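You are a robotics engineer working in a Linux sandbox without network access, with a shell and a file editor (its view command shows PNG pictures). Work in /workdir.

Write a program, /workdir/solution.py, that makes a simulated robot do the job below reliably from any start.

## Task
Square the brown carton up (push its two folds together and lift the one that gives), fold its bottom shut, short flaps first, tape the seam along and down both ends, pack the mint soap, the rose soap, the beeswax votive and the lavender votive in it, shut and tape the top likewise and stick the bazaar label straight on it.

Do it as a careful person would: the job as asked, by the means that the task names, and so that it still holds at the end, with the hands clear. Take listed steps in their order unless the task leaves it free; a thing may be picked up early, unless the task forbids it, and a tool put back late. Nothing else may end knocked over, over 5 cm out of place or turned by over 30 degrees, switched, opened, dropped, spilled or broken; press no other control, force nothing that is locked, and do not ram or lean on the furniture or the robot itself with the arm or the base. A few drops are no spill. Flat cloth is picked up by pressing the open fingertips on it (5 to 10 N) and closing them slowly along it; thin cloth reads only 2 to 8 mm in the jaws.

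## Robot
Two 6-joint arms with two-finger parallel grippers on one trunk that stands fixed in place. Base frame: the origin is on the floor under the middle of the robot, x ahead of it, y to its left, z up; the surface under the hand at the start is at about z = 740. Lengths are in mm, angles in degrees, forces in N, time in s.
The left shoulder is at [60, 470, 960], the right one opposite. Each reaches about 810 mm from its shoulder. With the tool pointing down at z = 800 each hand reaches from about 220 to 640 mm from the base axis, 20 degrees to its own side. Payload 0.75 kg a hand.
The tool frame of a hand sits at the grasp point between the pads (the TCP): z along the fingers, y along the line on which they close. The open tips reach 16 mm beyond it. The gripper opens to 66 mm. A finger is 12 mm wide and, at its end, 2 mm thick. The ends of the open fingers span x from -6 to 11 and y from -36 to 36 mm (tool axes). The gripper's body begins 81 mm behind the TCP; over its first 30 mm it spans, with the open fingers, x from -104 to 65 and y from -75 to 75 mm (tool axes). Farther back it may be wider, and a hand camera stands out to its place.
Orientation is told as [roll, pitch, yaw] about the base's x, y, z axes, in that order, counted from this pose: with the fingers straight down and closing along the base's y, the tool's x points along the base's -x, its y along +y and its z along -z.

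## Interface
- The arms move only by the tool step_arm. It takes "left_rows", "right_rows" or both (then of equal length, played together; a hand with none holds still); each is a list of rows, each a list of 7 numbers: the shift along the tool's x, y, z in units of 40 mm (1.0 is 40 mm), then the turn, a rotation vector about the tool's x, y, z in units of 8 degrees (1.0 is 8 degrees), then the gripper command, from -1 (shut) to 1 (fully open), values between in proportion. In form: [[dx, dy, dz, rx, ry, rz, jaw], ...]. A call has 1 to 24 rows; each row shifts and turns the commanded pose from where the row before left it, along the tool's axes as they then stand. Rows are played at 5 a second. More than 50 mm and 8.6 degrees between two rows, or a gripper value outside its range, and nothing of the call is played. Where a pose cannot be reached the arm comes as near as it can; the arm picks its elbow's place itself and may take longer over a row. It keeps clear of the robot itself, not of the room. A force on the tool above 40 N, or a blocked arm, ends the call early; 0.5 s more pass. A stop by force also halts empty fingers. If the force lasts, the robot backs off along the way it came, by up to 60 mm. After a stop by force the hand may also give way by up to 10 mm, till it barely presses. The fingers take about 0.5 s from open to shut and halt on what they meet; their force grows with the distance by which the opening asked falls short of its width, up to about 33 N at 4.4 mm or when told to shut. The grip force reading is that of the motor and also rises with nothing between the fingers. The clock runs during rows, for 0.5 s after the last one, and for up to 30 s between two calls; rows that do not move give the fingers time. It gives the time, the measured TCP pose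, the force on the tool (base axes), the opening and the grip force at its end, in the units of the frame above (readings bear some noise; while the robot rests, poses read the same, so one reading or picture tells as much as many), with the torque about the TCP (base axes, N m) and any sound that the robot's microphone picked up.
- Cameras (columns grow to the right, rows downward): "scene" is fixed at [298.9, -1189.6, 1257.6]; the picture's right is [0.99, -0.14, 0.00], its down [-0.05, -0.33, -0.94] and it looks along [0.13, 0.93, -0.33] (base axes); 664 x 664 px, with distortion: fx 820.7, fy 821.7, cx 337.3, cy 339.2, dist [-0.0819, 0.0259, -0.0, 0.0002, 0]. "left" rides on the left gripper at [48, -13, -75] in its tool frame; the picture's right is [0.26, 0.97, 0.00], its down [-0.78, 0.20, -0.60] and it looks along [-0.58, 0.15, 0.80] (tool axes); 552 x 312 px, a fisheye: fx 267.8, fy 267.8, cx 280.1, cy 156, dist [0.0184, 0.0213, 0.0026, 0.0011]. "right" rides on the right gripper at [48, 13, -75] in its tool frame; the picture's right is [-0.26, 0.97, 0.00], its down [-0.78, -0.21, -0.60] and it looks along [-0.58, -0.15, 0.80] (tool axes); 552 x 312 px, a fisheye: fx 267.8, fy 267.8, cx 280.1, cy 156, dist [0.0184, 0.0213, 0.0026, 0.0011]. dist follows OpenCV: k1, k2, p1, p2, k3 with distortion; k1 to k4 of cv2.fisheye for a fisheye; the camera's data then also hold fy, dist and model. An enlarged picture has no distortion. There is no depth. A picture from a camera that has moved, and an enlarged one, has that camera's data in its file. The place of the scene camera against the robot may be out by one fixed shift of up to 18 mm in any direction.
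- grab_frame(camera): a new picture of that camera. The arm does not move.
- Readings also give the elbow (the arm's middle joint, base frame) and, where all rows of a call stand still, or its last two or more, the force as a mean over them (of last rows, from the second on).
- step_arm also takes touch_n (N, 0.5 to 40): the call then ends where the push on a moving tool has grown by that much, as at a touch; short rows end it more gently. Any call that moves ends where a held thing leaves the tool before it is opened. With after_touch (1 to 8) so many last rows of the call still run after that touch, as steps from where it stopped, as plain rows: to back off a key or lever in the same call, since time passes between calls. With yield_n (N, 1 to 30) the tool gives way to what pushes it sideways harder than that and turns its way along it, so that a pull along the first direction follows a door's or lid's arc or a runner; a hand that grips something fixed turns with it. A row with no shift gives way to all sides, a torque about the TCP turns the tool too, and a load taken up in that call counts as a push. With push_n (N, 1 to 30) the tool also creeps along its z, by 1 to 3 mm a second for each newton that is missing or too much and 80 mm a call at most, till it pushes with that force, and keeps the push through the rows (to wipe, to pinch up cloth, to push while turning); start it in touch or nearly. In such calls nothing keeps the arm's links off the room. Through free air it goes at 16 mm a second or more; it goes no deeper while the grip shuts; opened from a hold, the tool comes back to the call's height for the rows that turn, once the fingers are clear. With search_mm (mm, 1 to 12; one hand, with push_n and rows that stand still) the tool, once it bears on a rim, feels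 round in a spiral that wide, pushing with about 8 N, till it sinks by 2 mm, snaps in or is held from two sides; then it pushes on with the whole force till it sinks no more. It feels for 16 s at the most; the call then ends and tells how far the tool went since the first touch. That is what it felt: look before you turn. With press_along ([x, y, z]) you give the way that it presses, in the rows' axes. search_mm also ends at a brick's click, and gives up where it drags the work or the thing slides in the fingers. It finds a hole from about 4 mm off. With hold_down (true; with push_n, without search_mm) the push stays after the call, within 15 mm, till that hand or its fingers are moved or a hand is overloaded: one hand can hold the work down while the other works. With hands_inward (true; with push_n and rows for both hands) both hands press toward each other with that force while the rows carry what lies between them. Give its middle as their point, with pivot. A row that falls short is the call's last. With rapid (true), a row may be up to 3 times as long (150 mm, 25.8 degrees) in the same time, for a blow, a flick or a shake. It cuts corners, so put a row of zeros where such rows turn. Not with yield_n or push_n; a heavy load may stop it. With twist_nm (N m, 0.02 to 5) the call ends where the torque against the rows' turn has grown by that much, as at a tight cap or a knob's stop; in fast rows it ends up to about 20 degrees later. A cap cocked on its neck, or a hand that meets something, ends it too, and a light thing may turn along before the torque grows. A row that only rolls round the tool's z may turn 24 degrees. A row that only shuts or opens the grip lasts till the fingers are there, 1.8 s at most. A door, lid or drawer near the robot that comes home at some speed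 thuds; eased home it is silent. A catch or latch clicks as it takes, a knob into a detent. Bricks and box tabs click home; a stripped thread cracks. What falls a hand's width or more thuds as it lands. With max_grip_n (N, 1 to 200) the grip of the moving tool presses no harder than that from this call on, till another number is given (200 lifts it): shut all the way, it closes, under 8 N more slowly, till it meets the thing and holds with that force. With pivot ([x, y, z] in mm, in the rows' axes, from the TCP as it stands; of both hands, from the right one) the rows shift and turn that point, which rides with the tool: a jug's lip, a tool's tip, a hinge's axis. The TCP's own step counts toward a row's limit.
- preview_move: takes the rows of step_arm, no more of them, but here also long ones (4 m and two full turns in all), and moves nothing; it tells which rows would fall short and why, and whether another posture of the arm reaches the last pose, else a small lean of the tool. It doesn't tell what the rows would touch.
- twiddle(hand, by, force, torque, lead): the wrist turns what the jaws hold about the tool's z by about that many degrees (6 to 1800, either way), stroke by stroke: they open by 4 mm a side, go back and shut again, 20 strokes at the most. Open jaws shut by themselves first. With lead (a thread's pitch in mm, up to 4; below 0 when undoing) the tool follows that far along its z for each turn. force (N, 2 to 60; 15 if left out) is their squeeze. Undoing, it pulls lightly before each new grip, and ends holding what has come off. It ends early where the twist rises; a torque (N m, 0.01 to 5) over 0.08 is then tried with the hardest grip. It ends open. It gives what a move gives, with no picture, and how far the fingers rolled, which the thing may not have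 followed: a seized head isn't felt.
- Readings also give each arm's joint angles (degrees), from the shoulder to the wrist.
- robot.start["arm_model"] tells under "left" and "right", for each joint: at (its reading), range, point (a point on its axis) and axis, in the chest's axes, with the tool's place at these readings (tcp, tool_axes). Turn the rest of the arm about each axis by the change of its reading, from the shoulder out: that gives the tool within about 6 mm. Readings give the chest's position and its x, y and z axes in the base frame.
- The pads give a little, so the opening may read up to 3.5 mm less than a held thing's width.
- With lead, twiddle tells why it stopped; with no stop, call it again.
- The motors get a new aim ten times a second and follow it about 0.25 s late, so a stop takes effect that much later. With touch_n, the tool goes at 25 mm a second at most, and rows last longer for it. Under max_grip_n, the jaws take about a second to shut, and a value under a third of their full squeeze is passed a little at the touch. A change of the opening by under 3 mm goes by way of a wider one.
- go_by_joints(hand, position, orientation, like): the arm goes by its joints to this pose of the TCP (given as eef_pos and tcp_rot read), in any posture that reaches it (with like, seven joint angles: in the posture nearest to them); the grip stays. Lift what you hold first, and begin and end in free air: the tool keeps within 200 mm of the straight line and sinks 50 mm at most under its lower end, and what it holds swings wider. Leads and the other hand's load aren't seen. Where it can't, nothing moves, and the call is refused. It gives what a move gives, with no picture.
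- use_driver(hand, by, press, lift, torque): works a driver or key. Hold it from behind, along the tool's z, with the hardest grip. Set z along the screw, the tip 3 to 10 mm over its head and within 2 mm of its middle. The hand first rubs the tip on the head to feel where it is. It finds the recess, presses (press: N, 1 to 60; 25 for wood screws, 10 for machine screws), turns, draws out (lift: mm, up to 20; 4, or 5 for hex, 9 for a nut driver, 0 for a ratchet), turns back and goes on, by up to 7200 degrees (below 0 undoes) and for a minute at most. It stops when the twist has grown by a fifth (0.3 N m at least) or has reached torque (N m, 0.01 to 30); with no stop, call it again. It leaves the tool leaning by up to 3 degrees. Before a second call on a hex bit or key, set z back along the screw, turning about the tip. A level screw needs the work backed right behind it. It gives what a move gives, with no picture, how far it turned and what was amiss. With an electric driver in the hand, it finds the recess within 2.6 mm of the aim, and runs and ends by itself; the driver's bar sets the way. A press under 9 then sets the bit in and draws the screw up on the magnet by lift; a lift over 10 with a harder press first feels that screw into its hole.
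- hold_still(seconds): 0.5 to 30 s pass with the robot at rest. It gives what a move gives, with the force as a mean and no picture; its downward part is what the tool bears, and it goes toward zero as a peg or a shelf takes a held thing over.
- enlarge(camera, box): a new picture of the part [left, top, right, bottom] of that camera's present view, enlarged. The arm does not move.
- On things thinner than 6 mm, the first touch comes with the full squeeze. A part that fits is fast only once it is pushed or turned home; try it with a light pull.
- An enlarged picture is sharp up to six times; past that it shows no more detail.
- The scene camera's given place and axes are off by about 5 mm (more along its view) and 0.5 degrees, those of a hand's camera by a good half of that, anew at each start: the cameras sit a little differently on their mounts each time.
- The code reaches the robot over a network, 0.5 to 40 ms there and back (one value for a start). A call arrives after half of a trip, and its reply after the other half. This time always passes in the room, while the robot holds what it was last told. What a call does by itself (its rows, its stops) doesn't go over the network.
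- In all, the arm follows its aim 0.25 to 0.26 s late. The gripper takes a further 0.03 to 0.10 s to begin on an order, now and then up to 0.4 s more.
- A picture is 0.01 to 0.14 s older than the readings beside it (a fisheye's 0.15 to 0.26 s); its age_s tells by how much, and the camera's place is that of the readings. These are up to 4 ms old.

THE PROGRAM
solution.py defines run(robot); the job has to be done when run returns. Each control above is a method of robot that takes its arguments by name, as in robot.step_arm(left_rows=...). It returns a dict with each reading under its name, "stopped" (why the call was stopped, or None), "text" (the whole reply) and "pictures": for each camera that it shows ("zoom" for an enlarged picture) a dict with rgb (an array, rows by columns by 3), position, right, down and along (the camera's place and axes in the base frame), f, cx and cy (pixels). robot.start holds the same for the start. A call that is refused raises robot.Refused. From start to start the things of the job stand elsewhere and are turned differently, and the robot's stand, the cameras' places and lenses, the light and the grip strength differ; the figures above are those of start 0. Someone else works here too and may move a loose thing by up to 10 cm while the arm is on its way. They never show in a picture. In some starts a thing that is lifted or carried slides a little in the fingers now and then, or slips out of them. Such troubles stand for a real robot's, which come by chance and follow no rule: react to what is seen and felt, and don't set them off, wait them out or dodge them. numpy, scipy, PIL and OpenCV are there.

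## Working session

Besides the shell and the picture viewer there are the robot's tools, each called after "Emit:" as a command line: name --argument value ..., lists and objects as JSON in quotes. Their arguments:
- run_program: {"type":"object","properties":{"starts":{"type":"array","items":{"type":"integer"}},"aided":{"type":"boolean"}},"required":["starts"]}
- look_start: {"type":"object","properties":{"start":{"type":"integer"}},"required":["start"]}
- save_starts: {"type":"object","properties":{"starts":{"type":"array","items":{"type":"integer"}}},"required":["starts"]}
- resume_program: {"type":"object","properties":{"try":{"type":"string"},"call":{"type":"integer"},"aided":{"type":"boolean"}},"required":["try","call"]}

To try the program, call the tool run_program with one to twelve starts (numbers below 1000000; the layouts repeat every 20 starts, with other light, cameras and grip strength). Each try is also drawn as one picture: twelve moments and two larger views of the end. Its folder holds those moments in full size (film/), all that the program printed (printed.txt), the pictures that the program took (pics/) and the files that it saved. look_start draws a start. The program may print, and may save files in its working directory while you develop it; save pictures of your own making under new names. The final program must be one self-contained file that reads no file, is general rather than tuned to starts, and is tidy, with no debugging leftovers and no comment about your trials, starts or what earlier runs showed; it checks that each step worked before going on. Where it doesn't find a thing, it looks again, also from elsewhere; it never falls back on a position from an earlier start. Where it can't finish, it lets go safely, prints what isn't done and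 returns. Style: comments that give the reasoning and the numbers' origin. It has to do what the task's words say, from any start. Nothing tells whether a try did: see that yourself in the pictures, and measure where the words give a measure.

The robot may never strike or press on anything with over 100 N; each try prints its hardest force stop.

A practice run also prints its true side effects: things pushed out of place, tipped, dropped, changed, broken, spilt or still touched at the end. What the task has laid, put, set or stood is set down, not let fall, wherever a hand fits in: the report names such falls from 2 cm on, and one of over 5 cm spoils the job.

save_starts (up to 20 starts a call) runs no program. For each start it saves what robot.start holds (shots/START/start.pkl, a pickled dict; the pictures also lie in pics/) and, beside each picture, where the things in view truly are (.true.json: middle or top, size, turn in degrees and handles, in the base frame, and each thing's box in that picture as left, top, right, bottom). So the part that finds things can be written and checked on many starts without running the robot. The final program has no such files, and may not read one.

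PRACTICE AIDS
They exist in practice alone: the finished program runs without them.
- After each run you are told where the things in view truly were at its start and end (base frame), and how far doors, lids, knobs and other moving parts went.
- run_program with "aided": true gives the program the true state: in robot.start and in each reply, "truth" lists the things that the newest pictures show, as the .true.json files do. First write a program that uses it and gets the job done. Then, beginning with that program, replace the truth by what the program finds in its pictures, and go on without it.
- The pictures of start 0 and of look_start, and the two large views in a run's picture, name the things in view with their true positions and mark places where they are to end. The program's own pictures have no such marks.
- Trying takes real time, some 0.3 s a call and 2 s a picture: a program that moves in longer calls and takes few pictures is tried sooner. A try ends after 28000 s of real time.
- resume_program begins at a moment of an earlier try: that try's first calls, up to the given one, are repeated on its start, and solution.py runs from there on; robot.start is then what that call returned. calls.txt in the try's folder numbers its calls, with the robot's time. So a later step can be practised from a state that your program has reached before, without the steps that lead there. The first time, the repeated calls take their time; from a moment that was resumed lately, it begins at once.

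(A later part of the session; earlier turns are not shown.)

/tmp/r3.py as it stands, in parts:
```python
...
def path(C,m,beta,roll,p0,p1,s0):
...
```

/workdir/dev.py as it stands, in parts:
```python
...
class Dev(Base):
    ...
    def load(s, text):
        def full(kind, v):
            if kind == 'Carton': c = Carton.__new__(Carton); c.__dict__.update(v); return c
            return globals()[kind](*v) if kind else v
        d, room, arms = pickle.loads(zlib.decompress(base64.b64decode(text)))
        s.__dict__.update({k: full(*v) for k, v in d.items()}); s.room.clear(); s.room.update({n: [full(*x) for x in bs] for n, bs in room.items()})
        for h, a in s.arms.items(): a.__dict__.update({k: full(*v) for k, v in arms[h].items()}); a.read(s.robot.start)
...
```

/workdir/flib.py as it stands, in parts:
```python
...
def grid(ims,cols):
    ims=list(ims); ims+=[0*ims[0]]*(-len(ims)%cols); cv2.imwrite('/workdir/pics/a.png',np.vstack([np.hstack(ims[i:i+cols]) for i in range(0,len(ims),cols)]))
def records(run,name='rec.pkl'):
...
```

```bash
cd /workdir; cat fin/10tape.py; cat /tmp/a1.py; python3 /tmp/a1.py 080_start9 365 424 380 -217 135 runs/080_start9/ck_194_3.txt | cut -c1-150
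```

```text
# ---------------------------------------------------------------- taping

GUN_Z = 769.0      # the middle of the lying gun, about which the next two points are given
GRIP, ROLLER = vec(-48, -17.3, -5), vec(141.5, -50.5, 0)
GUN_LEAN, GUN_DROOP = 42.0, 11.0      # lifted, the gun sinks between the pads till its handle meets the palm
GUN_SAG = vec(0, -0.35, -0.2, 0, 0, 0)
GUN_BALLS = np.array([(36, 9, 0, 58), (135, -45, 0, 32), (95, -25, 0, 32), (-140, -17, 0, 20), (-100, -17, 0, 20)], float)

# The roller's way as (along the seam, above the top, the gun's tilt, forces along and down); its radius is 12.
# Tape sticks only to a wall that the roller meets first, and the blade clears the far corner only from -60 on.
END_WALL, TAPE_DOWN = LONG / 2 + BOARD, 52.0      # the leaflet shows the tape half way down the ends
STRIP_START = [(-150, 20, 15), (-145, -TAPE_DOWN, 15), (-122, -TAPE_DOWN, 15), (-122, -10, 12)]
STRIP_MIDDLE = [(-50, 5, -8, 1, 4), (0, 5, -15, 1, 4), (88, 5, -15, 1, 4), (88, 3, -60, 0, 3)]
STRIP_END = [(122, -8, -62), (122, -TAPE_DOWN, -62), (152, -TAPE_DOWN, -60), (160, 30, -52), (140, 70, -40)]


def gun_way(place):
    """The right hand's way to the lying gun's handle, from behind, and up with it."""
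    p, R = level(place, GUN_Z) + turn(Z, place[2]) @ GRIP, aim(place[2], GUN_LEAN, 180)
    return [Row(p - R[:, 2] * 70 + Z * 30, R, 50), Row(p - R[:, 2] * 40, R), Row(p, R), Row(p + Z * 75, R)]


def gun_in_hand(x):
    """The gun's middle and axes in the tool's frame, from the grip's place on it and the tool's turns against it."""
    axes = (from_rotvec(vec(x[4], 0, x[5])) @ aim(0, x[3], 180)).T
    return -axes @ x[:3], axes


class Taper(Folder):
    """Works the tape gun with the right hand."""

    def __init__(self, robot):
        super().__init__(robot)
        self.gun, self.gun_place = gun_in_hand(vec(*GRIP, GUN_LEAN + GUN_DROOP, 0, 0)), None

    def see_gun_in_hand(self):
        """Measures how the gun sits in the fingers; tells whether it is there."""
        arm, view = self.right, self.look("right")

        def model(x):
            p, R = gun_in_hand(x)
            p, R = arm.at + arm.axes @ (p - R @ Z * GUN_Z), arm.axes @ R
            return [(view, colour, moved(boxes, p, R), moved(screens, p, R)) for colour, boxes, screens in KINDS["tape gun"].parts]

        found = fit(model, (*GRIP, GUN_LEAN + GUN_DROOP, 0, 0), (8, 1, 4, 6, 2, 2))
        self.gun = p, R = gun_in_hand(found.x)
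        arm.load = np.column_stack([p + GUN_BALLS[:, :3] @ R.T, GUN_BALLS[:, 3]])
        return 16 < arm.opening < 28 and found.count > 20

    def take_gun(self):
        for _ in range(4):
            self.find("tape gun")
            place = self.places["tape gun"]
            self.begin(self.choose("right", [(gun_way(place), 0)], 50, ("tape gun",)), "grip the tape gun")
            if self.find("tape gun", [self.look("right")]) > 12 or norm(self.right.p - gun_way(place)[0].p) > 1:
                continue
            way = gun_way(self.places["tape gun"])
            self.move("right", way[1], speed=80)
            self.settle("right")
            self.move("right", way[2], speed=80)
            self.move("right", Row(jaw=SHUT), STAY, STAY, STAY, max_grip_n=200)
            if 16 < self.right.opening < 28:      # the handle is 22 thick
                self.right.bias = self.right.bias + GUN_SAG
                if not self.move("right", way[3], STAY, speed=80, may_stop=True) and self.see_gun_in_hand():
                    self.gun_place = self.places["tape gun"] if self.gun_place is None else self.gun_place
                    self.forget("tape gun")
                    return
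                self.move("right", way[2])
                self.drop_gun()
            self.move("right", Row(jaw=50), STAY, *way[1::-1])
        raise Trouble("the tape gun could not be taken")

    def drop_gun(self):
        self.right.bias, self.right.load = self.right.bias - GUN_SAG, NO_LOAD

    def put_gun(self):
        """Lays the gun where it was. Its nose lands first, and it turns level between the pads."""
        p, R = self.gun
        grip = -R.T @ p
        way = gun_way(self.gun_place + level(turn(Z, self.gun_place[2]) @ (grip - GRIP), 0))
        down = way[2].p + Z * (grip - GRIP)[2]
        self.begin(self.choose("right", [([way[3]], 0)], 22), "lay the tape gun down")
        self.move("right", Row(down + Z * 9), speed=60)
        self.feel("right", -Z, 21, lag=2)
        self.move("right", Row(jaw=50), STAY, STAY)
        self.drop_gun()
        self.move("right", Row(self.right.p + Z * 6), *way[1::-1], speed=80)
        self.note("tape gun", self.gun_place)
        self.find("tape gun", [self.look("right")])

    def rolling(self, along, up, tilt, push_along=0.0, push_down=0.0):
        """The tool's pose for a mark of the roller's way."""
        e, (p, R) = self.carton.out(1) @ turn(Z, 90), self.gun
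        nose, back = e * sind(tilt) - Z * cosd(tilt), -e * cosd(tilt) - Z * sind(tilt)
        axes = np.column_stack([nose, back, np.cross(nose, back)]) @ R.T
        return Row(self.carton.top + e * along + Z * up - axes @ (p + R @ ROLLER), axes, SHUT, e * push_along - Z * push_down)

    def roll(self, *marks, speed=50.0):
        """Takes the roller through the marks, and gives its place as (along, across, up)."""
        way = []
        for a, b in zip([self.mark, *marks], marks):
            # The gun turns about its roller, which straight legs of the tool follow only if they are short.
            a, b = (np.pad(vec(*mark), (0, 5 - len(mark))) for mark in (a, b))
            way += [self.rolling(*mark) for mark in np.linspace(a, b, int(abs(a[2] - b[2]) / 6) + 2)[1:]]
        self.move("right", *way, speed=speed)
        self.mark, (p, R) = marks[-1], self.gun
        return (self.right.at + self.right.axes @ (p + R @ ROLLER) - self.carton.top) @ self.carton.R

    def press_wall(self, mark, opening):
        """Presses the roller on an end wall till the handle prises the jaws 2 mm apart; gives the push for that.

        The tape needs about 4 N. The force reading cannot tell that, but the grip gives way at about 5.
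        """
        for force in np.arange(3, 15, 1.25) * -np.sign(mark[0]):
            self.roll((*mark, force), (*mark, force), speed=30)
            if self.right.opening > opening + 1.8:
                break
        return force

    def holding_plan(self, strip):
        """The left hand's way to press the carton down behind the roller, clear of the gun at the far wall."""
        c = self.carton
        points, radii = arm_balls("right", strip.qs[-len(strip.qs) // 3::2], self.right.balls(22))
        other = points.reshape(-1, 3), np.tile(radii, len(points))
        options = []
        for along, yaw, lean, roll in product((35, 15, -5), range(0, 60, 10), (45, 55, 65), (180, 0)):
            marks = [(-20, 60, 0, 0), (58, 25, 0, 0), (58, 3, 0, 0), (58, 3, 0, 13)]
            options.append((ploughing(c, 3, along, marks, aim(c.yaw + 90 + yaw, lean, roll)), along / 10))
        return self.choose("left", options, SHUT, ("carton",), other=other)

    def seal(self):
        """Shuts the long flaps and tapes them; a strip that broke off is covered by a whole one."""
        for _ in range(3):
            self.shut_long_flaps()
            self.take_gun()
            whole = self.lay_strip()
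            self.put_gun()
            self.park("left")
            folds = self.see_carton({}, {1: 45, 3: 45}, looks=END_LOOKS).folds
            if whole and min(folds[1], folds[3]) > 78:
                return
        raise Trouble("the tape does not go on in one piece")

    def lay_strip(self):
        """Lays tape from the near end wall over the seam and down the far one, while the left hand holds the carton.

        Tells whether it went on in one piece: it rips off the roll every 30 mm, and snaps where it ends.
        """
        marks = STRIP_START + STRIP_MIDDLE + STRIP_END
        plan = self.choose("right", [([self.rolling(*mark) for mark in marks], 0)], 22, ("carton",))
        self.begin(plan, "run the tape gun over the carton")
        hold = self.holding_plan(plan)
        if hold is None or not self.see_gun_in_hand():
            raise Trouble("the tape cannot be laid")
        self.heard, self.mark = "", STRIP_START[0]
        self.roll(STRIP_START[1], speed=80)
        self.settle("right")
        opening = self.right.opening
        force = self.press_wall(STRIP_START[2], opening)
        wall = self.roll((*STRIP_START[3], force), speed=30)[0]
        # Pressed on the wall, the roller jumps forward as it tops the corner. It is set down close to that.
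        for up in range(-6, 25, 3):
            if self.roll((STRIP_START[3][0], up, 10, force))[0] > wall + 14:
                break
        near = self.heard.count("rip")
        self.roll((-98, up, 8), (-98, 5, 5, 0, 4), (-96, 5, 5, 0, 4), speed=25)
        self.roll(*STRIP_MIDDLE[:2])
        # Half the strip holds the flaps while the left hand moves round behind the roller.
        self.move("left", Row(push=NIL), Row(self.left.p + Z * 30), speed=80)
        self.go("left", hold.way[0], hold.qs[0])
        self.roll(*STRIP_MIDDLE[2:])
        self.move("left", *hold.way[1:], STAY)
        # Tilted, the gun gives much more, and has to be pressed deeper.
        for up in range(0, -25, -3):
            top = self.roll((90, up, -60, 0, 3))[2]
            if self.right.opening > opening + 1.1:
                break
        for along in range(100, 150, 4):
            below = top - self.roll((along, up, -60, 0, 3))[2]
            if below > 5:
                break
        # The roller has dropped off the corner. The tape bridges the gap only if the wall is met close below that.
        up -= 6 + self.roll((along, up, -62), speed=20)[2]
        force, so_far = self.press_wall((122, up, -62), opening), self.heard.count("rip")
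        self.roll((122, up + 8 - TAPE_DOWN, -62, force), speed=20)
        whole = near > 0 and self.heard.count("rip") > so_far and "snap" not in self.heard
        self.roll(*STRIP_END[2:], speed=60)
        self.move("left", Row(push=NIL), *hold.way[1::-1], speed=80)
        return whole
import sys; sys.path.insert(0,'/workdir')
from flib import *
import base64,zlib
def ck(path):
    d,room,arms=pickle.loads(zlib.decompress(base64.b64decode(open(path).read()))); return {k:v[1] for k,v in d.items()}
run,a,b=sys.argv[1],int(sys.argv[2]),int(sys.argv[3])
c=Carton.standing(*map(float,sys.argv[4:7]),88,*[0]*8) if len(sys.argv)<9 else Carton.standing(*map(float,sys.argv[4:7]),88,*[90]*8)
p,R=ck(sys.argv[7])['gun']; print('grip',-R.T@p, rotvec((aim(0,0,180)@R).T))
for n,name,k,r,o in trace(run,a,b):
    tip,ax=o['right']; ro=(tip-ax[:,2]*16+ax@(p+R@ROLLER)-c.top)@c.R; g=c.R.T@ax@R
    print(n,len(k.get('right_rows',[])),'roller',ro.round(),'tilt %.0f'%np.degrees(np.arctan2(g[0,0],-g[2,0])),'axle',np.degrees(g[[0,2],2]).round(),'o',r['right_opening'],'F',(vec(*r['right_wrist_force'])@c.R).round(),r.get('heard') or '')
grip [-48.  -17.3  -5. ] [  0. -53.  -0.]
365 1 roller [-151.  -10.   20.] tilt 14 axle [ 0. -2.] o 22.2 F [ 7.  6. -9.] 
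366 1 roller [-148.  -12.   20.] tilt 15 axle [ 1. -2.] o 22.2 F [ 7.  7. -7.] 
368 5 roller [-146.  -11.  -51.] tilt 16 axle [ 0. -2.] o 22.2 F [ 2.  1. -2.] 
369 1 roller [-143.   -9.  -53.] tilt 17 axle [-0. -2.] o 22.2 F [-7. -8. -3.] 
370 1 roller [-141.   -7.  -54.] tilt 17 axle [-0. -2.] o 22.2 F [ -9. -10.  -3.] 
371 1 roller [-140.   -6.  -53.] tilt 17 axle [-0. -1.] o 22.2 F [-9. -9. -5.] 
372 5 roller [-124.   -7.  -52.] tilt 16 axle [-1. -2.] o 21.9 F [-14.  -9.  -3.] 
373 2 roller [-122.   -7.  -52.] tilt 16 axle [-1. -2.] o 21.9 F [-11.  -8.  -4.] 
374 2 roller [-120.   -8.  -52.] tilt 16 axle [-2. -2.] o 22.3 F [-12.  -8.  -6.] 
375 2 roller [-116.   -9.  -52.] tilt 16 axle [-2. -2.] o 22.5 F [-13.  -7.  -4.] 
376 2 roller [-112.  -10.  -51.] tilt 16 axle [-3. -2.] o 22.8 F [-13.  -9.  -4.] 
377 2 roller [-110.  -11.  -51.] tilt 16 axle [-3. -2.] o 23.3 F [-14.  -9.  -4.] 
378 2 roller [-110.  -11.  -51.] tilt 16 axle [-3. -3.] o 23.3 F [-14.  -9.  -4.] 
379 2 roller [-109.   -9.  -52.] tilt 16 axle [-4. -3.] o 23.4 F [-12.  -5.  -6.] 
380 2 roller [-103.  -11.  -51.] tilt 16 axle [-5. -3.] o 24.3 F [-15. -10.  -4.] 
381 8 roller [-98. -11.  -9.] tilt 13 axle [-6. -3.] o 24.7 F [ -9.  -2. -10.] rip, rip
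382 1 roller [-97. -13.  -4.] tilt 11 axle [-6. -3.] o 24.7 F [-14.  -9.  -1.] 
383 1 roller [-97. -12.  -2.] tilt 11 axle [-6. -3.] o 24.7 F [ -7.  -2. -10.] 
384 1 roller [-97. -11.   1.] tilt 11 axle [-6. -3.] o 24.7 F [ -8.  -2. -10.] 
385 1 roller [-97. -11.   3.] tilt 11 axle [-6. -3.] o 24.7 F [ -8.  -3. -10.] 
386 1 roller [-93. -13.  12.] tilt 11 axle [-5. -3.] o 24.7 F [-6. -1. -5.] rip
387 1 roller [-91. -14.  16.] tilt 12 axle [-5. -3.] o 24.7 F [-4. -1. -6.] 
388 1 roller [-69. -18.  22.] tilt 14 axle [-5. -2.] o 22.0 F [ 2.  0. -9.] 
389 11 roller [-90.  -9.  13.] tilt 7 axle [ 1. -2.] o 22.0 F [-7. -7.  6.] rip
390 17 roller [ 8. -8. 14.] tilt -12 axle [-1. -3.] o 22.0 F [-0. -4.  5.] rip, rip, rip
391 0 roller [ 9. -8. 14.] tilt -12 axle [-1. -3.] o 22.0 F [-1. -6.  8.] 
392 0 roller [ 9. -8. 14.] tilt -12 axle [-1. -3.] o 22.0 F [-2. -5.  8.] 
393 24 roller [93. -3.  1.] tilt -55 axle [-2.  1.] o 22.5 F [-5.  5.  4.] rip, rip, rip
394 1 roller [92. -3.  0.] tilt -58 axle [-2.  1.] o 22.5 F [-6.  5.  3.] 
395 0 roller [92. -4.  0.] tilt -58 axle [-2.  1.] o 22.6 F [-5.  5.  2.] 
396 1 roller [94. -3. -2.] tilt -58 axle [-2.  2.] o 23.0 F [-7.  5.  2.] 
397 1 roller [94. -4. -3.] tilt -58 axle [-2.  2.] o 23.0 F [ 2. -1.  7.] 
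398 1 roller [95. -6. -5.] tilt -59 axle [-3.  2.] o 23.0 F [ 2. -0.  9.] 
399 1 roller [93. -5. -5.] tilt -59 axle [-3.  2.] o 23.0 F [ 3. -0.  9.] 
400 1 roller [93. -6. -6.] tilt -59 axle [-3.  2.] o 23.6 F [ 2. -1.  8.] 
401 1 roller [97. -5. -8.] tilt -59 axle [-2.  2.] o 23.7 F [-7.  5.  2.] 
402 1 roller [101.  -4.  -8.] tilt -59 axle [-2.  2.] o 23.7 F [-8.  5.  4.] 
403 1 roller [105.  -4.  -9.] tilt -59 axle [-2.  2.] o 23.8 F [-8.  5.  3.] 
404 1 roller [109.  -4.  -9.] tilt -59 axle [-2.  2.] o 24.2 F [-8.  4.  2.] 
405 1 roller [113.  -4.  -9.] tilt -59 axle [-2.  2.] o 24.2 F [-9.  5.  3.] 
406 1 roller [117.  -4. -10.] tilt -59 axle [-2.  2.] o 24.0 F [-9.  5.  3.] 
407 1 roller [122.  -4. -10.] tilt -59 axle [-2.  2.] o 24.0 F [-9.  5.  2.] 
408 1 roller [125.  -4. -10.] tilt -59 axle [-2.  2.] o 24.0 F [-9.  5.  2.] 
409 1 roller [134.  -3. -12.] tilt -59 axle [-2.  2.] o 24.1 F [-6.  5.  1.] 
410 2 roller [141.  -2. -24.] tilt -57 axle [-0. -0.] o 22.8 F [-9.  7. -5.] 
411 4 roller [121.  -3. -11.] tilt -58 axle [1. 0.] o 22.8 F [12. -9. -6.] 
412 2 roller [119.  -3. -11.] tilt -58 axle [ 1. -0.] o 22.8 F [10. -7. -6.] 
413 2 roller [119.  -3. -11.] tilt -58 axle [ 1. -0.] o 22.8 F [ 6. -4. -7.] 
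414 2 roller [119.  -3. -12.] tilt -58 axle [ 2. -1.] o 22.8 F [ 5. -3. -8.] 
415 2 roller [116.  -2. -11.] tilt -58 axle [ 2. -1.] o 23.1 F [ 6. -3. -9.] 
416 2 roller [114.  -2. -11.] tilt -58 axle [ 2. -1.] o 23.4 F [ 7. -2. -7.] 
417 2 roller [114.  -3. -11.] tilt -58 axle [ 3. -1.] o 23.4 F [ 8. -3. -7.] 
418 2 roller [113.  -3. -12.] tilt -57 axle [ 3. -1.] o 23.5 F [ 8. -3. -6.] 
419 2 roller [112.  -4. -12.] tilt -57 axle [ 3. -1.] o 23.5 F [ 8. -2. -7.] 
420 2 roller [106.  -3. -12.] tilt -57 axle [ 4. -1.] o 24.4 F [ 8. -4. -7.] 
421 11 roller [105.  -3. -54.] tilt -57 axle [ 5. -2.] o 24.3 F [5. 0. 1.] 
422 22 roller [151.  -4.  60.] tilt -36 axle [-0. -1.] o 24.4 F [ 3. -1. -8.] snap
423 0 roller [151.  -5.  61.] tilt -36 axle [-0. -1.] o 24.4 F [ 3. -1. -7.] 
424 24 roller [-293.   33.  -12.] tilt 15 axle [53. 19.] o 22.3 F [ 0. -0. -0.] 
```

```bash
cd /workdir; ls runs/080_start9/film; python3 - <<'E'
import pickle
f=open('runs/080_start9/rec.pkl','rb'); T={}
try:
    while 1:
        n,name,k,r=pickle.load(f)
        for t in r.get('truth') or []: T[t['name']]=t
except EOFError: pass
print(list(T))
for k in T:
    if 'tape' in k: print(T[k])
E
```

```text
00_0s.png
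01_45s.png
02_92s.png
03_174s.png
04_243s.png
05_339s.png
06_428s.png
07_605s.png
08_829s.png
09_1028s.png
10_1201s.png
11_1302s.png
['brown carton', 'mint soap', 'brown carton inside', 'rose soap', 'beeswax votive', 'lavender votive', 'bazaar label', 'brown carton left wall', 'brown carton left bottom flap', 'brown carton left top flap', 'brown carton front bottom flap', 'brown carton front top flap', 'brown carton back wall', 'brown carton back bottom flap', 'brown carton back top flap', 'label feeder', 'red tape gun', 'brown carton right top flap', 'brown carton right wall', 'brown carton right bottom flap', 'leaflet']
{'name': 'red tape gun', 'centre': [456.0, -607.0, 769.0], 'size': [307.0, 125.0, 58.0], 'yaw': 24.0, 'tilt': 0, 'foot_top_z': [740.0, 798.0], 'handles': [[378.0, -661.0, 769.0]]}
```

```bash
cd /workdir; cat fin/05things.py | sed -n 1,158p | grep -n -i -B1 -A12 "tape gun" | head -60; python3 /tmp/a1.py 080_start9 540 577 394 -199 135 runs/080_start9/ck_194_3.txt | cut -c1-110
```

```text
107-         "mint soap": soap("green"), "rose soap": soap("pink")}
108:KINDS = {"flat carton": Kind([("card", FLAT, [])], FLAT, 180), "tape gun": tape_gun(), "label": feeder(), **GOODS}
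109-
110-
111-def at_place(boxes, place):
112-    """Boxes given about the origin, moved to a place: x, y, yaw and, unless it is on the table, a rise."""
113-    return moved(boxes, level(place, sum(place[3:])), turn(Z, place[2]))
114-
115-
116-def seen_parts(views, places, names, walls=()):
117-    """The named things' coloured parts in each view, with whatever may hide them, as fit takes them."""
118-    solids = {name: at_place(KINDS[name].solid, place) for name, place in places.items() if name != "flat carton"}
119-    parts = [(colour, at_place(boxes, places[name]), at_place(screens, places[name]) + list(walls)
120-              + [box for other in solids if other != name for box in solids[other]])
grip [-48.  -17.3  -5. ] [  0. -53.  -0.]
540 1 roller [-90. -22.  11.] tilt 10 axle [-6. -3.] o 25.2 F [-6. -2. -7.] 
541 1 roller [-86. -22.  17.] tilt 10 axle [-6. -4.] o 25.2 F [-5. -0. -6.] 
542 1 roller [-64. -25.  22.] tilt 13 axle [-6. -3.] o 21.8 F [ 3.  3. -9.] 
543 11 roller [-95. -15.  12.] tilt 5 axle [ 1. -3.] o 21.8 F [-6. -7.  8.] 
544 17 roller [  8. -13.  13.] tilt -14 axle [-1. -3.] o 21.8 F [-2. -4.  5.] rip, rip, rip
545 0 roller [  9. -13.  13.] tilt -14 axle [-1. -3.] o 21.8 F [-1. -3.  7.] 
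546 0 roller [  9. -13.  13.] tilt -14 axle [-1. -3.] o 21.8 F [-1. -3.  6.] 
547 24 roller [89. -7.  1.] tilt -57 axle [-3.  1.] o 22.9 F [-6.  6.  1.] rip, rip, rip
548 1 roller [88. -8.  1.] tilt -59 axle [-3.  1.] o 22.9 F [-7.  5.  1.] 
549 0 roller [88. -8.  1.] tilt -59 axle [-3.  1.] o 22.9 F [-5.  5.  0.] 
550 1 roller [89. -8. -0.] tilt -60 axle [-3.  1.] o 22.9 F [-6.  5.  1.] 
551 1 roller [90. -8. -3.] tilt -60 axle [-3.  1.] o 23.2 F [ 2. -0.  6.] 
552 1 roller [90. -8. -4.] tilt -60 axle [-3.  1.] o 23.1 F [ 3. -1.  9.] 
553 1 roller [89. -9. -5.] tilt -61 axle [-3.  1.] o 23.4 F [ 3. -1.  8.] rip
554 1 roller [93. -7. -6.] tilt -61 axle [-3.  2.] o 23.4 F [-8.  4.  4.] 
555 1 roller [98. -7. -7.] tilt -61 axle [-2.  2.] o 23.4 F [-8.  5.  3.] 
556 1 roller [102.  -8.  -8.] tilt -60 axle [-2.  2.] o 23.4 F [-9.  5.  3.] 
557 1 roller [106.  -7.  -8.] tilt -60 axle [-2.  2.] o 23.4 F [-9.  6.  2.] 
558 1 roller [110.  -7.  -8.] tilt -60 axle [-2.  2.] o 23.4 F [-9.  6.  3.] 
559 1 roller [114.  -8.  -8.] tilt -60 axle [-2.  2.] o 23.5 F [-9.  6.  2.] 
560 1 roller [118.  -7.  -8.] tilt -61 axle [-2.  2.] o 23.5 F [-8.  7.  3.] 
561 1 roller [123.  -6.  -8.] tilt -60 axle [-2.  2.] o 23.5 F [-9.  6.  2.] 
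562 1 roller [128.  -5.  -8.] tilt -60 axle [-2.  2.] o 23.5 F [-7.  7.  2.] 
563 1 roller [141.  -3. -26.] tilt -57 axle [-1.  0.] o 22.1 F [-10.   7.  -5.] 
564 2 roller [142.  -5. -22.] tilt -59 axle [-1. -0.] o 22.1 F [-9.  7. -5.] 
565 5 roller [122.  -7. -13.] tilt -59 axle [-0. -0.] o 22.1 F [ 4. -3. -9.] 
566 2 roller [122.  -7. -13.] tilt -59 axle [-0. -0.] o 22.1 F [ 9. -7. -8.] 
567 2 roller [121.  -8. -13.] tilt -59 axle [ 0. -1.] o 22.2 F [13. -9. -6.] 
568 2 roller [118.  -8. -11.] tilt -59 axle [ 1. -1.] o 22.9 F [ 7. -4. -8.] 
569 2 roller [114.  -7. -10.] tilt -59 axle [ 1. -1.] o 23.3 F [ 7. -4. -7.] 
570 2 roller [114.  -7. -10.] tilt -59 axle [ 1. -1.] o 23.3 F [15. -9. -6.] 
571 2 roller [113.  -7. -11.] tilt -59 axle [ 2. -1.] o 23.3 F [11. -4. -7.] 
572 2 roller [112.  -8. -11.] tilt -58 axle [ 2. -2.] o 23.7 F [11. -5. -5.] 
573 2 roller [106.  -8. -11.] tilt -58 axle [ 3. -2.] o 24.6 F [12. -6. -5.] 
574 11 roller [105.  -6. -53.] tilt -58 axle [ 4. -2.] o 24.7 F [ 5.  0. -0.] 
575 22 roller [148.  -8.  60.] tilt -37 axle [-1. -1.] o 24.1 F [ 5. -4. -6.] snap
576 0 roller [148.  -8.  61.] tilt -37 axle [-1. -1.] o 24.1 F [ 1. -1. -9.] 
577 24 roller [ -53. -154.  172.] tilt 50 axle [48. 22.] o 22.2 F [-0.  0. -0.] 
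```

```bash
cd /workdir; python3 - <<'E'
import pickle,cv2,numpy as np
def views(run):
    f=open(f'runs/{run}/views.pkl','rb')
    try:
        while 1: yield pickle.load(f)
    except EOFError: pass
ims=[]
for v in views('080_start9'):
    if v['n'] in range(440,470) or v['n']>715:
        im=np.asarray(v['pic']['rgb'])[...,::-1].copy(); cv2.putText(im,f"{v['n']} {v['hand']}",(5,15),0,.5,(0,255,255)); ims.append(im)
print(len(ims))
t=cv2.imread('runs/080_start9/s727_trouble.jpg'); print(t.shape)
t=cv2.resize(t[int(t.shape[0]*.25):int(t.shape[0]*.65),int(t.shape[1]*.3):int(t.shape[1]*.85)],(552,402))[:312]
ims=(ims+[t]*6)[:6]
cv2.imwrite('pics/a.png',np.vstack([np.hstack(ims[:3]),np.hstack(ims[3:6])]))
E
ls runs | grep 078; grep -n "press_wall\|lay_strip\|snap" runs/078*/log.txt runs/079*/log.txt
```

```text
7
(664, 664, 3)
078_start9
runs/078_start9/log.txt:38:    [210] roll [140  70 -40] -> [144.  -0.  68.] o 24.3 snap
runs/079_start12/log.txt:12:    [227] press_wall 14.25 0
runs/079_start12/log.txt:13:  [251] heard snap, rip
runs/079_start12/log.txt:14:    [256] press_wall -14.25 1
runs/079_start12/log.txt:15:  [258] heard snap
runs/079_start12/log.txt:16:    [259] lay_strip False 
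runs/079_start9/log.txt:19:    [310] press_wall 13.0 0
runs/079_start9/log.txt:20:  [329] heard snap
runs/079_start9/log.txt:21:    [340] press_wall -14.25 0
runs/079_start9/log.txt:22:    [343] lay_strip False 
```

View /workdir/pics/a.png

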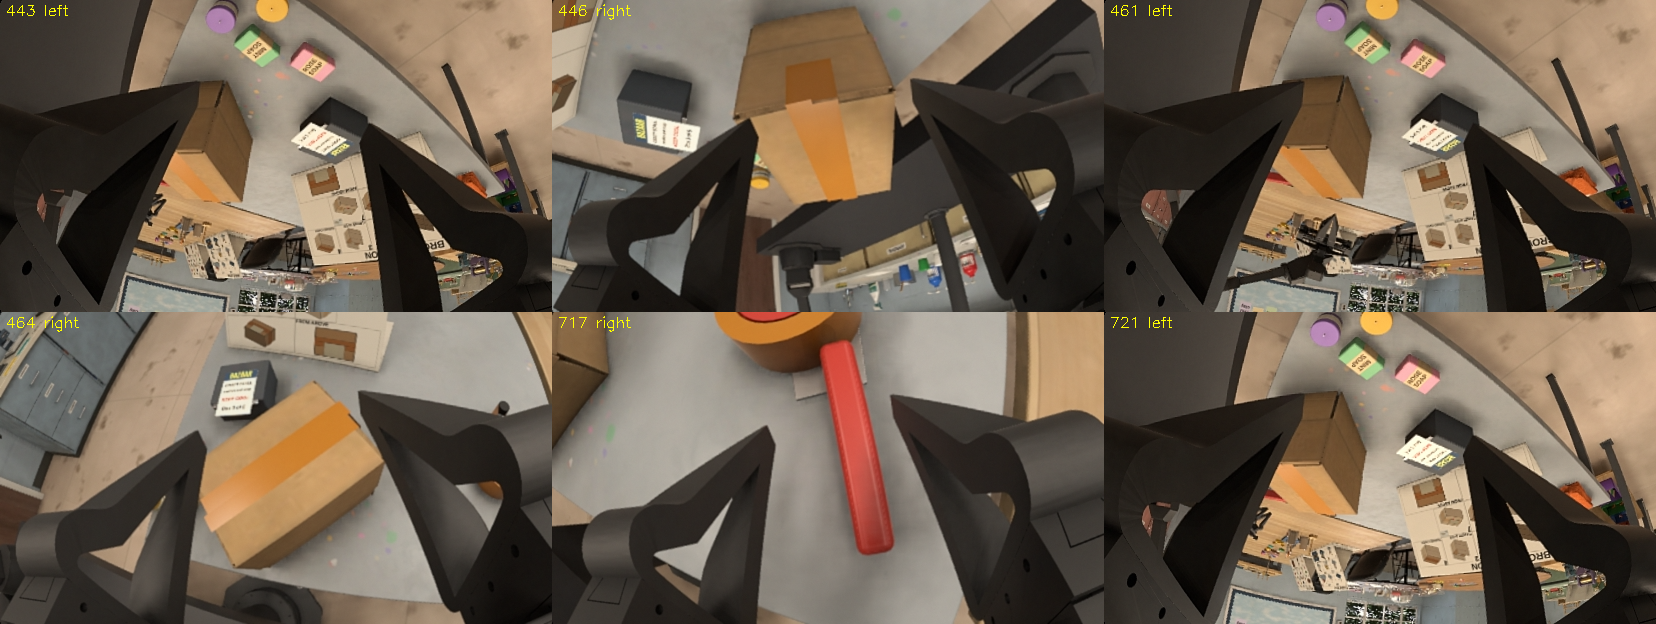

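```bash
cd /workdir; cut -c1-120 runs/078_start9/log.txt | sed -n 1,42p; python3 /tmp/a1.py 079_start12 244 259 380 -217 133 runs/080_start9/ck_194_3.txt | cut -c1-110; head -11 runs/079_start12/log.txt | cut -c1-100
```

```text
   [160] right run the tape gun over the carton: gap 107 worth 20 az 66 lean 42
    [166] roll [-145.  -52.   15.] -> [-142.    0.  -51.] o 21.7 
    [170] roll [-122.  -52.   15.    3.] -> [-125.    1.  -57.] o 22.2 
    [171] roll [-122.  -52.   15.    4.] -> [-123.    1.  -57.] o 22.2 
    [172] roll [-122.  -52.   15.    6.] -> [-120.    1.  -56.] o 22.0 
    [173] roll [-122.  -52.   15.    7.] -> [-116.   -0.  -56.] o 22.8 
    [174] roll [-122.  -52.   15.    8.] -> [-112.   -2.  -56.] o 23.0 
    [175] roll [-122.  -52.   15.    9.] -> [-110.   -3.  -55.] o 23.0 
    [176] roll [-122.  -52.   15.   10.] -> [-110.   -3.  -56.] o 23.0 
    [177] roll [-122.  -52.   15.   12.] -> [-108.   -4.  -56.] o 23.4 
    [178] roll [-122.  -52.   15.   13.] -> [-100.   -6.  -55.] o 24.7 
    [179] roll [-122.  -10.   12.   13.] -> [-97.  -7. -13.] o 25.0 rip
    [180] roll [-122.   -6.   10.   13.] -> [-96.  -8.  -8.] o 25.0 rip
    [181] roll [-122.   -3.   10.   13.] -> [-96.  -6.  -5.] o 25.0 
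    [182] roll [-122.    0.   10.   13.] -> [-96.  -7.  -0.] o 25.0 
    [183] roll [-122.    3.   10.   13.] -> [-96.  -7.   0.] o 25.0 
    [184] roll [-122.    6.   10.   13.] -> [-95.  -8.   9.] o 25.0 
    [185] roll [-122.    9.   10.   13.] -> [-92. -10.  14.] o 25.0 rip
    [186] roll [-122.   12.   10.   13.] -> [-91. -10.  16.] o 25.0 
    [187] roll [-122.   15.   10.   13.] -> [-71. -13.  23.] o 21.9 
    [188] roll [-96   5   5   0   4] -> [-95.  -2.  14.] o 22.0 
    [189] roll [  0   5 -15   1   4] -> [ 1. -1. 15.] o 22.0 rip, rip, rip
    [194] roll [100   6 -60   1   2] -> [99. -2. 12.] o 22.0 rip, rip, rip, rip
    [196] roll [108   6 -60   1   2] -> [107.  -2.  11.] o 22.0 rip
    [197] roll [112   6 -60   1   2] -> [110.  -2.  11.] o 22.0 
    [198] roll [116   6 -60   1   2] -> [116.  -2.  11.] o 22.0 
    [199] roll [120   6 -60   1   2] -> [122.  -1.  10.] o 21.9 
    [200] roll [124   6 -60   1   2] -> [131.  -0.  -0.] o 21.8 
    [201] roll [124  -8 -62] -> [130.  -0. -11.] o 21.8 
    [202] roll [122.  -8. -62.  -3.] -> [125.  -1. -14.] o 22.2 
    [203] roll [122.  -8. -62.  -4.] -> [122.  -2. -14.] o 22.4 
    [204] roll [122.  -8. -62.  -6.] -> [119.  -2. -15.] o 22.9 
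    [205] roll [122.  -8. -62.  -7.] -> [117.  -2. -15.] o 23.4 rip
    [206] roll [122.  -8. -62.  -8.] -> [117.  -2. -15.] o 23.4 
    [207] roll [122.  -8. -62.  -9.] -> [116.  -2. -16.] o 23.4 
    [208] roll [122.  -8. -62. -10.] -> [114.  -2. -15.] o 23.9 
    [209] roll [122. -52. -62. -10.] -> [108.   0. -57.] o 24.9 rip
    [210] roll [140  70 -40] -> [144.  -0.  68.] o 24.3 snap
whole True
   [211] right lay the tape gun down: gap 51 worth 18 az 24 lean 42
   [235] see [ 433. -181.  137.   88.   90.   84.   90.   84.] 0.7 176
grip [-48.  -17.3  -5. ] [  0. -53.  -0.]
244 1 roller [113. -49.   8.] tilt -60 axle [2. 0.] o 22.0 F [-10.   8.  -1.] 
245 1 roller [128. -46.  -3.] tilt -58 axle [ 2. -1.] o 21.7 F [-10.  10.  -6.] 
246 5 roller [124. -48. -19.] tilt -59 axle [ 3. -1.] o 21.9 F [ 0. -1. -1.] 
247 2 roller [123. -47. -19.] tilt -59 axle [ 4. -2.] o 22.0 F [-7.  8. -5.] 
248 2 roller [122. -47. -18.] tilt -59 axle [ 4. -2.] o 22.0 F [-7.  9. -4.] 
249 2 roller [121. -48. -18.] tilt -59 axle [ 4. -2.] o 22.0 F [-7.  9. -4.] 
250 2 roller [120. -48. -17.] tilt -59 axle [ 5. -2.] o 22.2 F [-6.  9. -6.] 
251 2 roller [119. -48. -17.] tilt -59 axle [ 5. -2.] o 22.2 F [-3.  7. -4.] snap, rip
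252 2 roller [116. -48. -17.] tilt -59 axle [ 6. -2.] o 22.1 F [ 3.  2. -3.] 
253 2 roller [114. -49. -17.] tilt -59 axle [ 6. -3.] o 22.4 F [ 2.  3. -3.] 
254 2 roller [111. -49. -18.] tilt -59 axle [ 6. -3.] o 22.6 F [ 6. -1. -1.] 
255 2 roller [110. -49. -19.] tilt -58 axle [ 7. -3.] o 23.1 F [ 2.  3. -3.] 
256 2 roller [108. -49. -19.] tilt -58 axle [ 7. -3.] o 23.1 F [ 3.  1. -4.] 
257 11 roller [108. -49. -63.] tilt -58 axle [ 7. -3.] o 23.2 F [ 8. -1.  0.] rip
258 22 roller [144. -50.  63.] tilt -38 axle [ 3. -1.] o 22.6 F [ 12. -14.   1.] snap
259 0 roller [144. -50.  63.] tilt -38 axle [ 3. -1.] o 22.6 F [ 11. -12.   1.] 
   [84] see [454.  17. -91.  80.] 0.88 269
[84] t=194 square the carton | inside nan -91.0 tilt nan walls [80.1, 80.1, 99.9] bottom [0.0, -0.0,
   [96] see [ 387. -194.  133.   80.    3.    1.   -1.   -3.] 0.9 253
   [107] see [ 392. -221.  125.   84.   37.   -1.   -0.   -3.] 0.84 247
   [115] see [ 386. -215.  121.   87.  109.   -1.    1.   -3.] 0.9 249
   [126] see [ 377. -195.  121.   87.  103.   -4.   36.   -3.] 0.77 248
   [136] see [ 389. -210.  119.   88.   94.   -4.   93.   -3.] 0.74 234
[136] t=312 fold the bottom's short flaps | inside nan -60.0 tilt nan walls [87.4, 87.4, 92.6] botto
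   [154] see [ 403. -199.  133.   87.   94.   -4.   94.   -3.] 0.8 259
   [179] see [ 411. -189.  129.   89.   90.   90.   89.    0.] 0.94 154
   [195] see [ 412. -194.  130.   87.   90.   85.   89.   89.] 0.94 100
```

```bash
cd /workdir; python3 - <<'E'
import pickle,cv2,numpy as np
def views(run):
    f=open(f'runs/{run}/views.pkl','rb')
    try:
        while 1: yield pickle.load(f)
    except EOFError: pass
V={v['n']:np.asarray(v['pic']['rgb'])[...,::-1] for v in views('080_start9')}
z=lambda im,x,y,r:cv2.resize(im[y-r:y+r,x-r:x+r],(480,480),interpolation=cv2.INTER_CUBIC)
t=cv2.imread('runs/080_start9/s727_trouble.jpg')
f=[cv2.imread(f'runs/080_start9/film/{n}.png') for n in ('08_829s','09_1028s','10_1201s')]; print(f[0].shape)
cv2.imwrite('pics/a.png',np.vstack([np.hstack([z(V[464],230,190,60),z(V[443],200,140,60),z(t,400,260,110)]),np.hstack([cv2.resize(a,(480,480)) for a in f])]))
E
python3 - <<'E'
import sys; sys.path.insert(0,'/workdir')
import pickle
f=open('/workdir/runs/080_start9/rec.pkl','rb')
try:
    while 1:
        n,name,k,r=pickle.load(f)
        if 655<n<701 and r.get('heard'): print(n,r['heard'],end='; ')
        if n in (421,422): print(n,r['t'])
except EOFError: pass
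E
```

```text
(400, 640, 3)
421 802.7
422 807.7
664 rip; 671 rip; 672 rip, rip, rip; 675 rip, rip, rip; 699 snap; 
```

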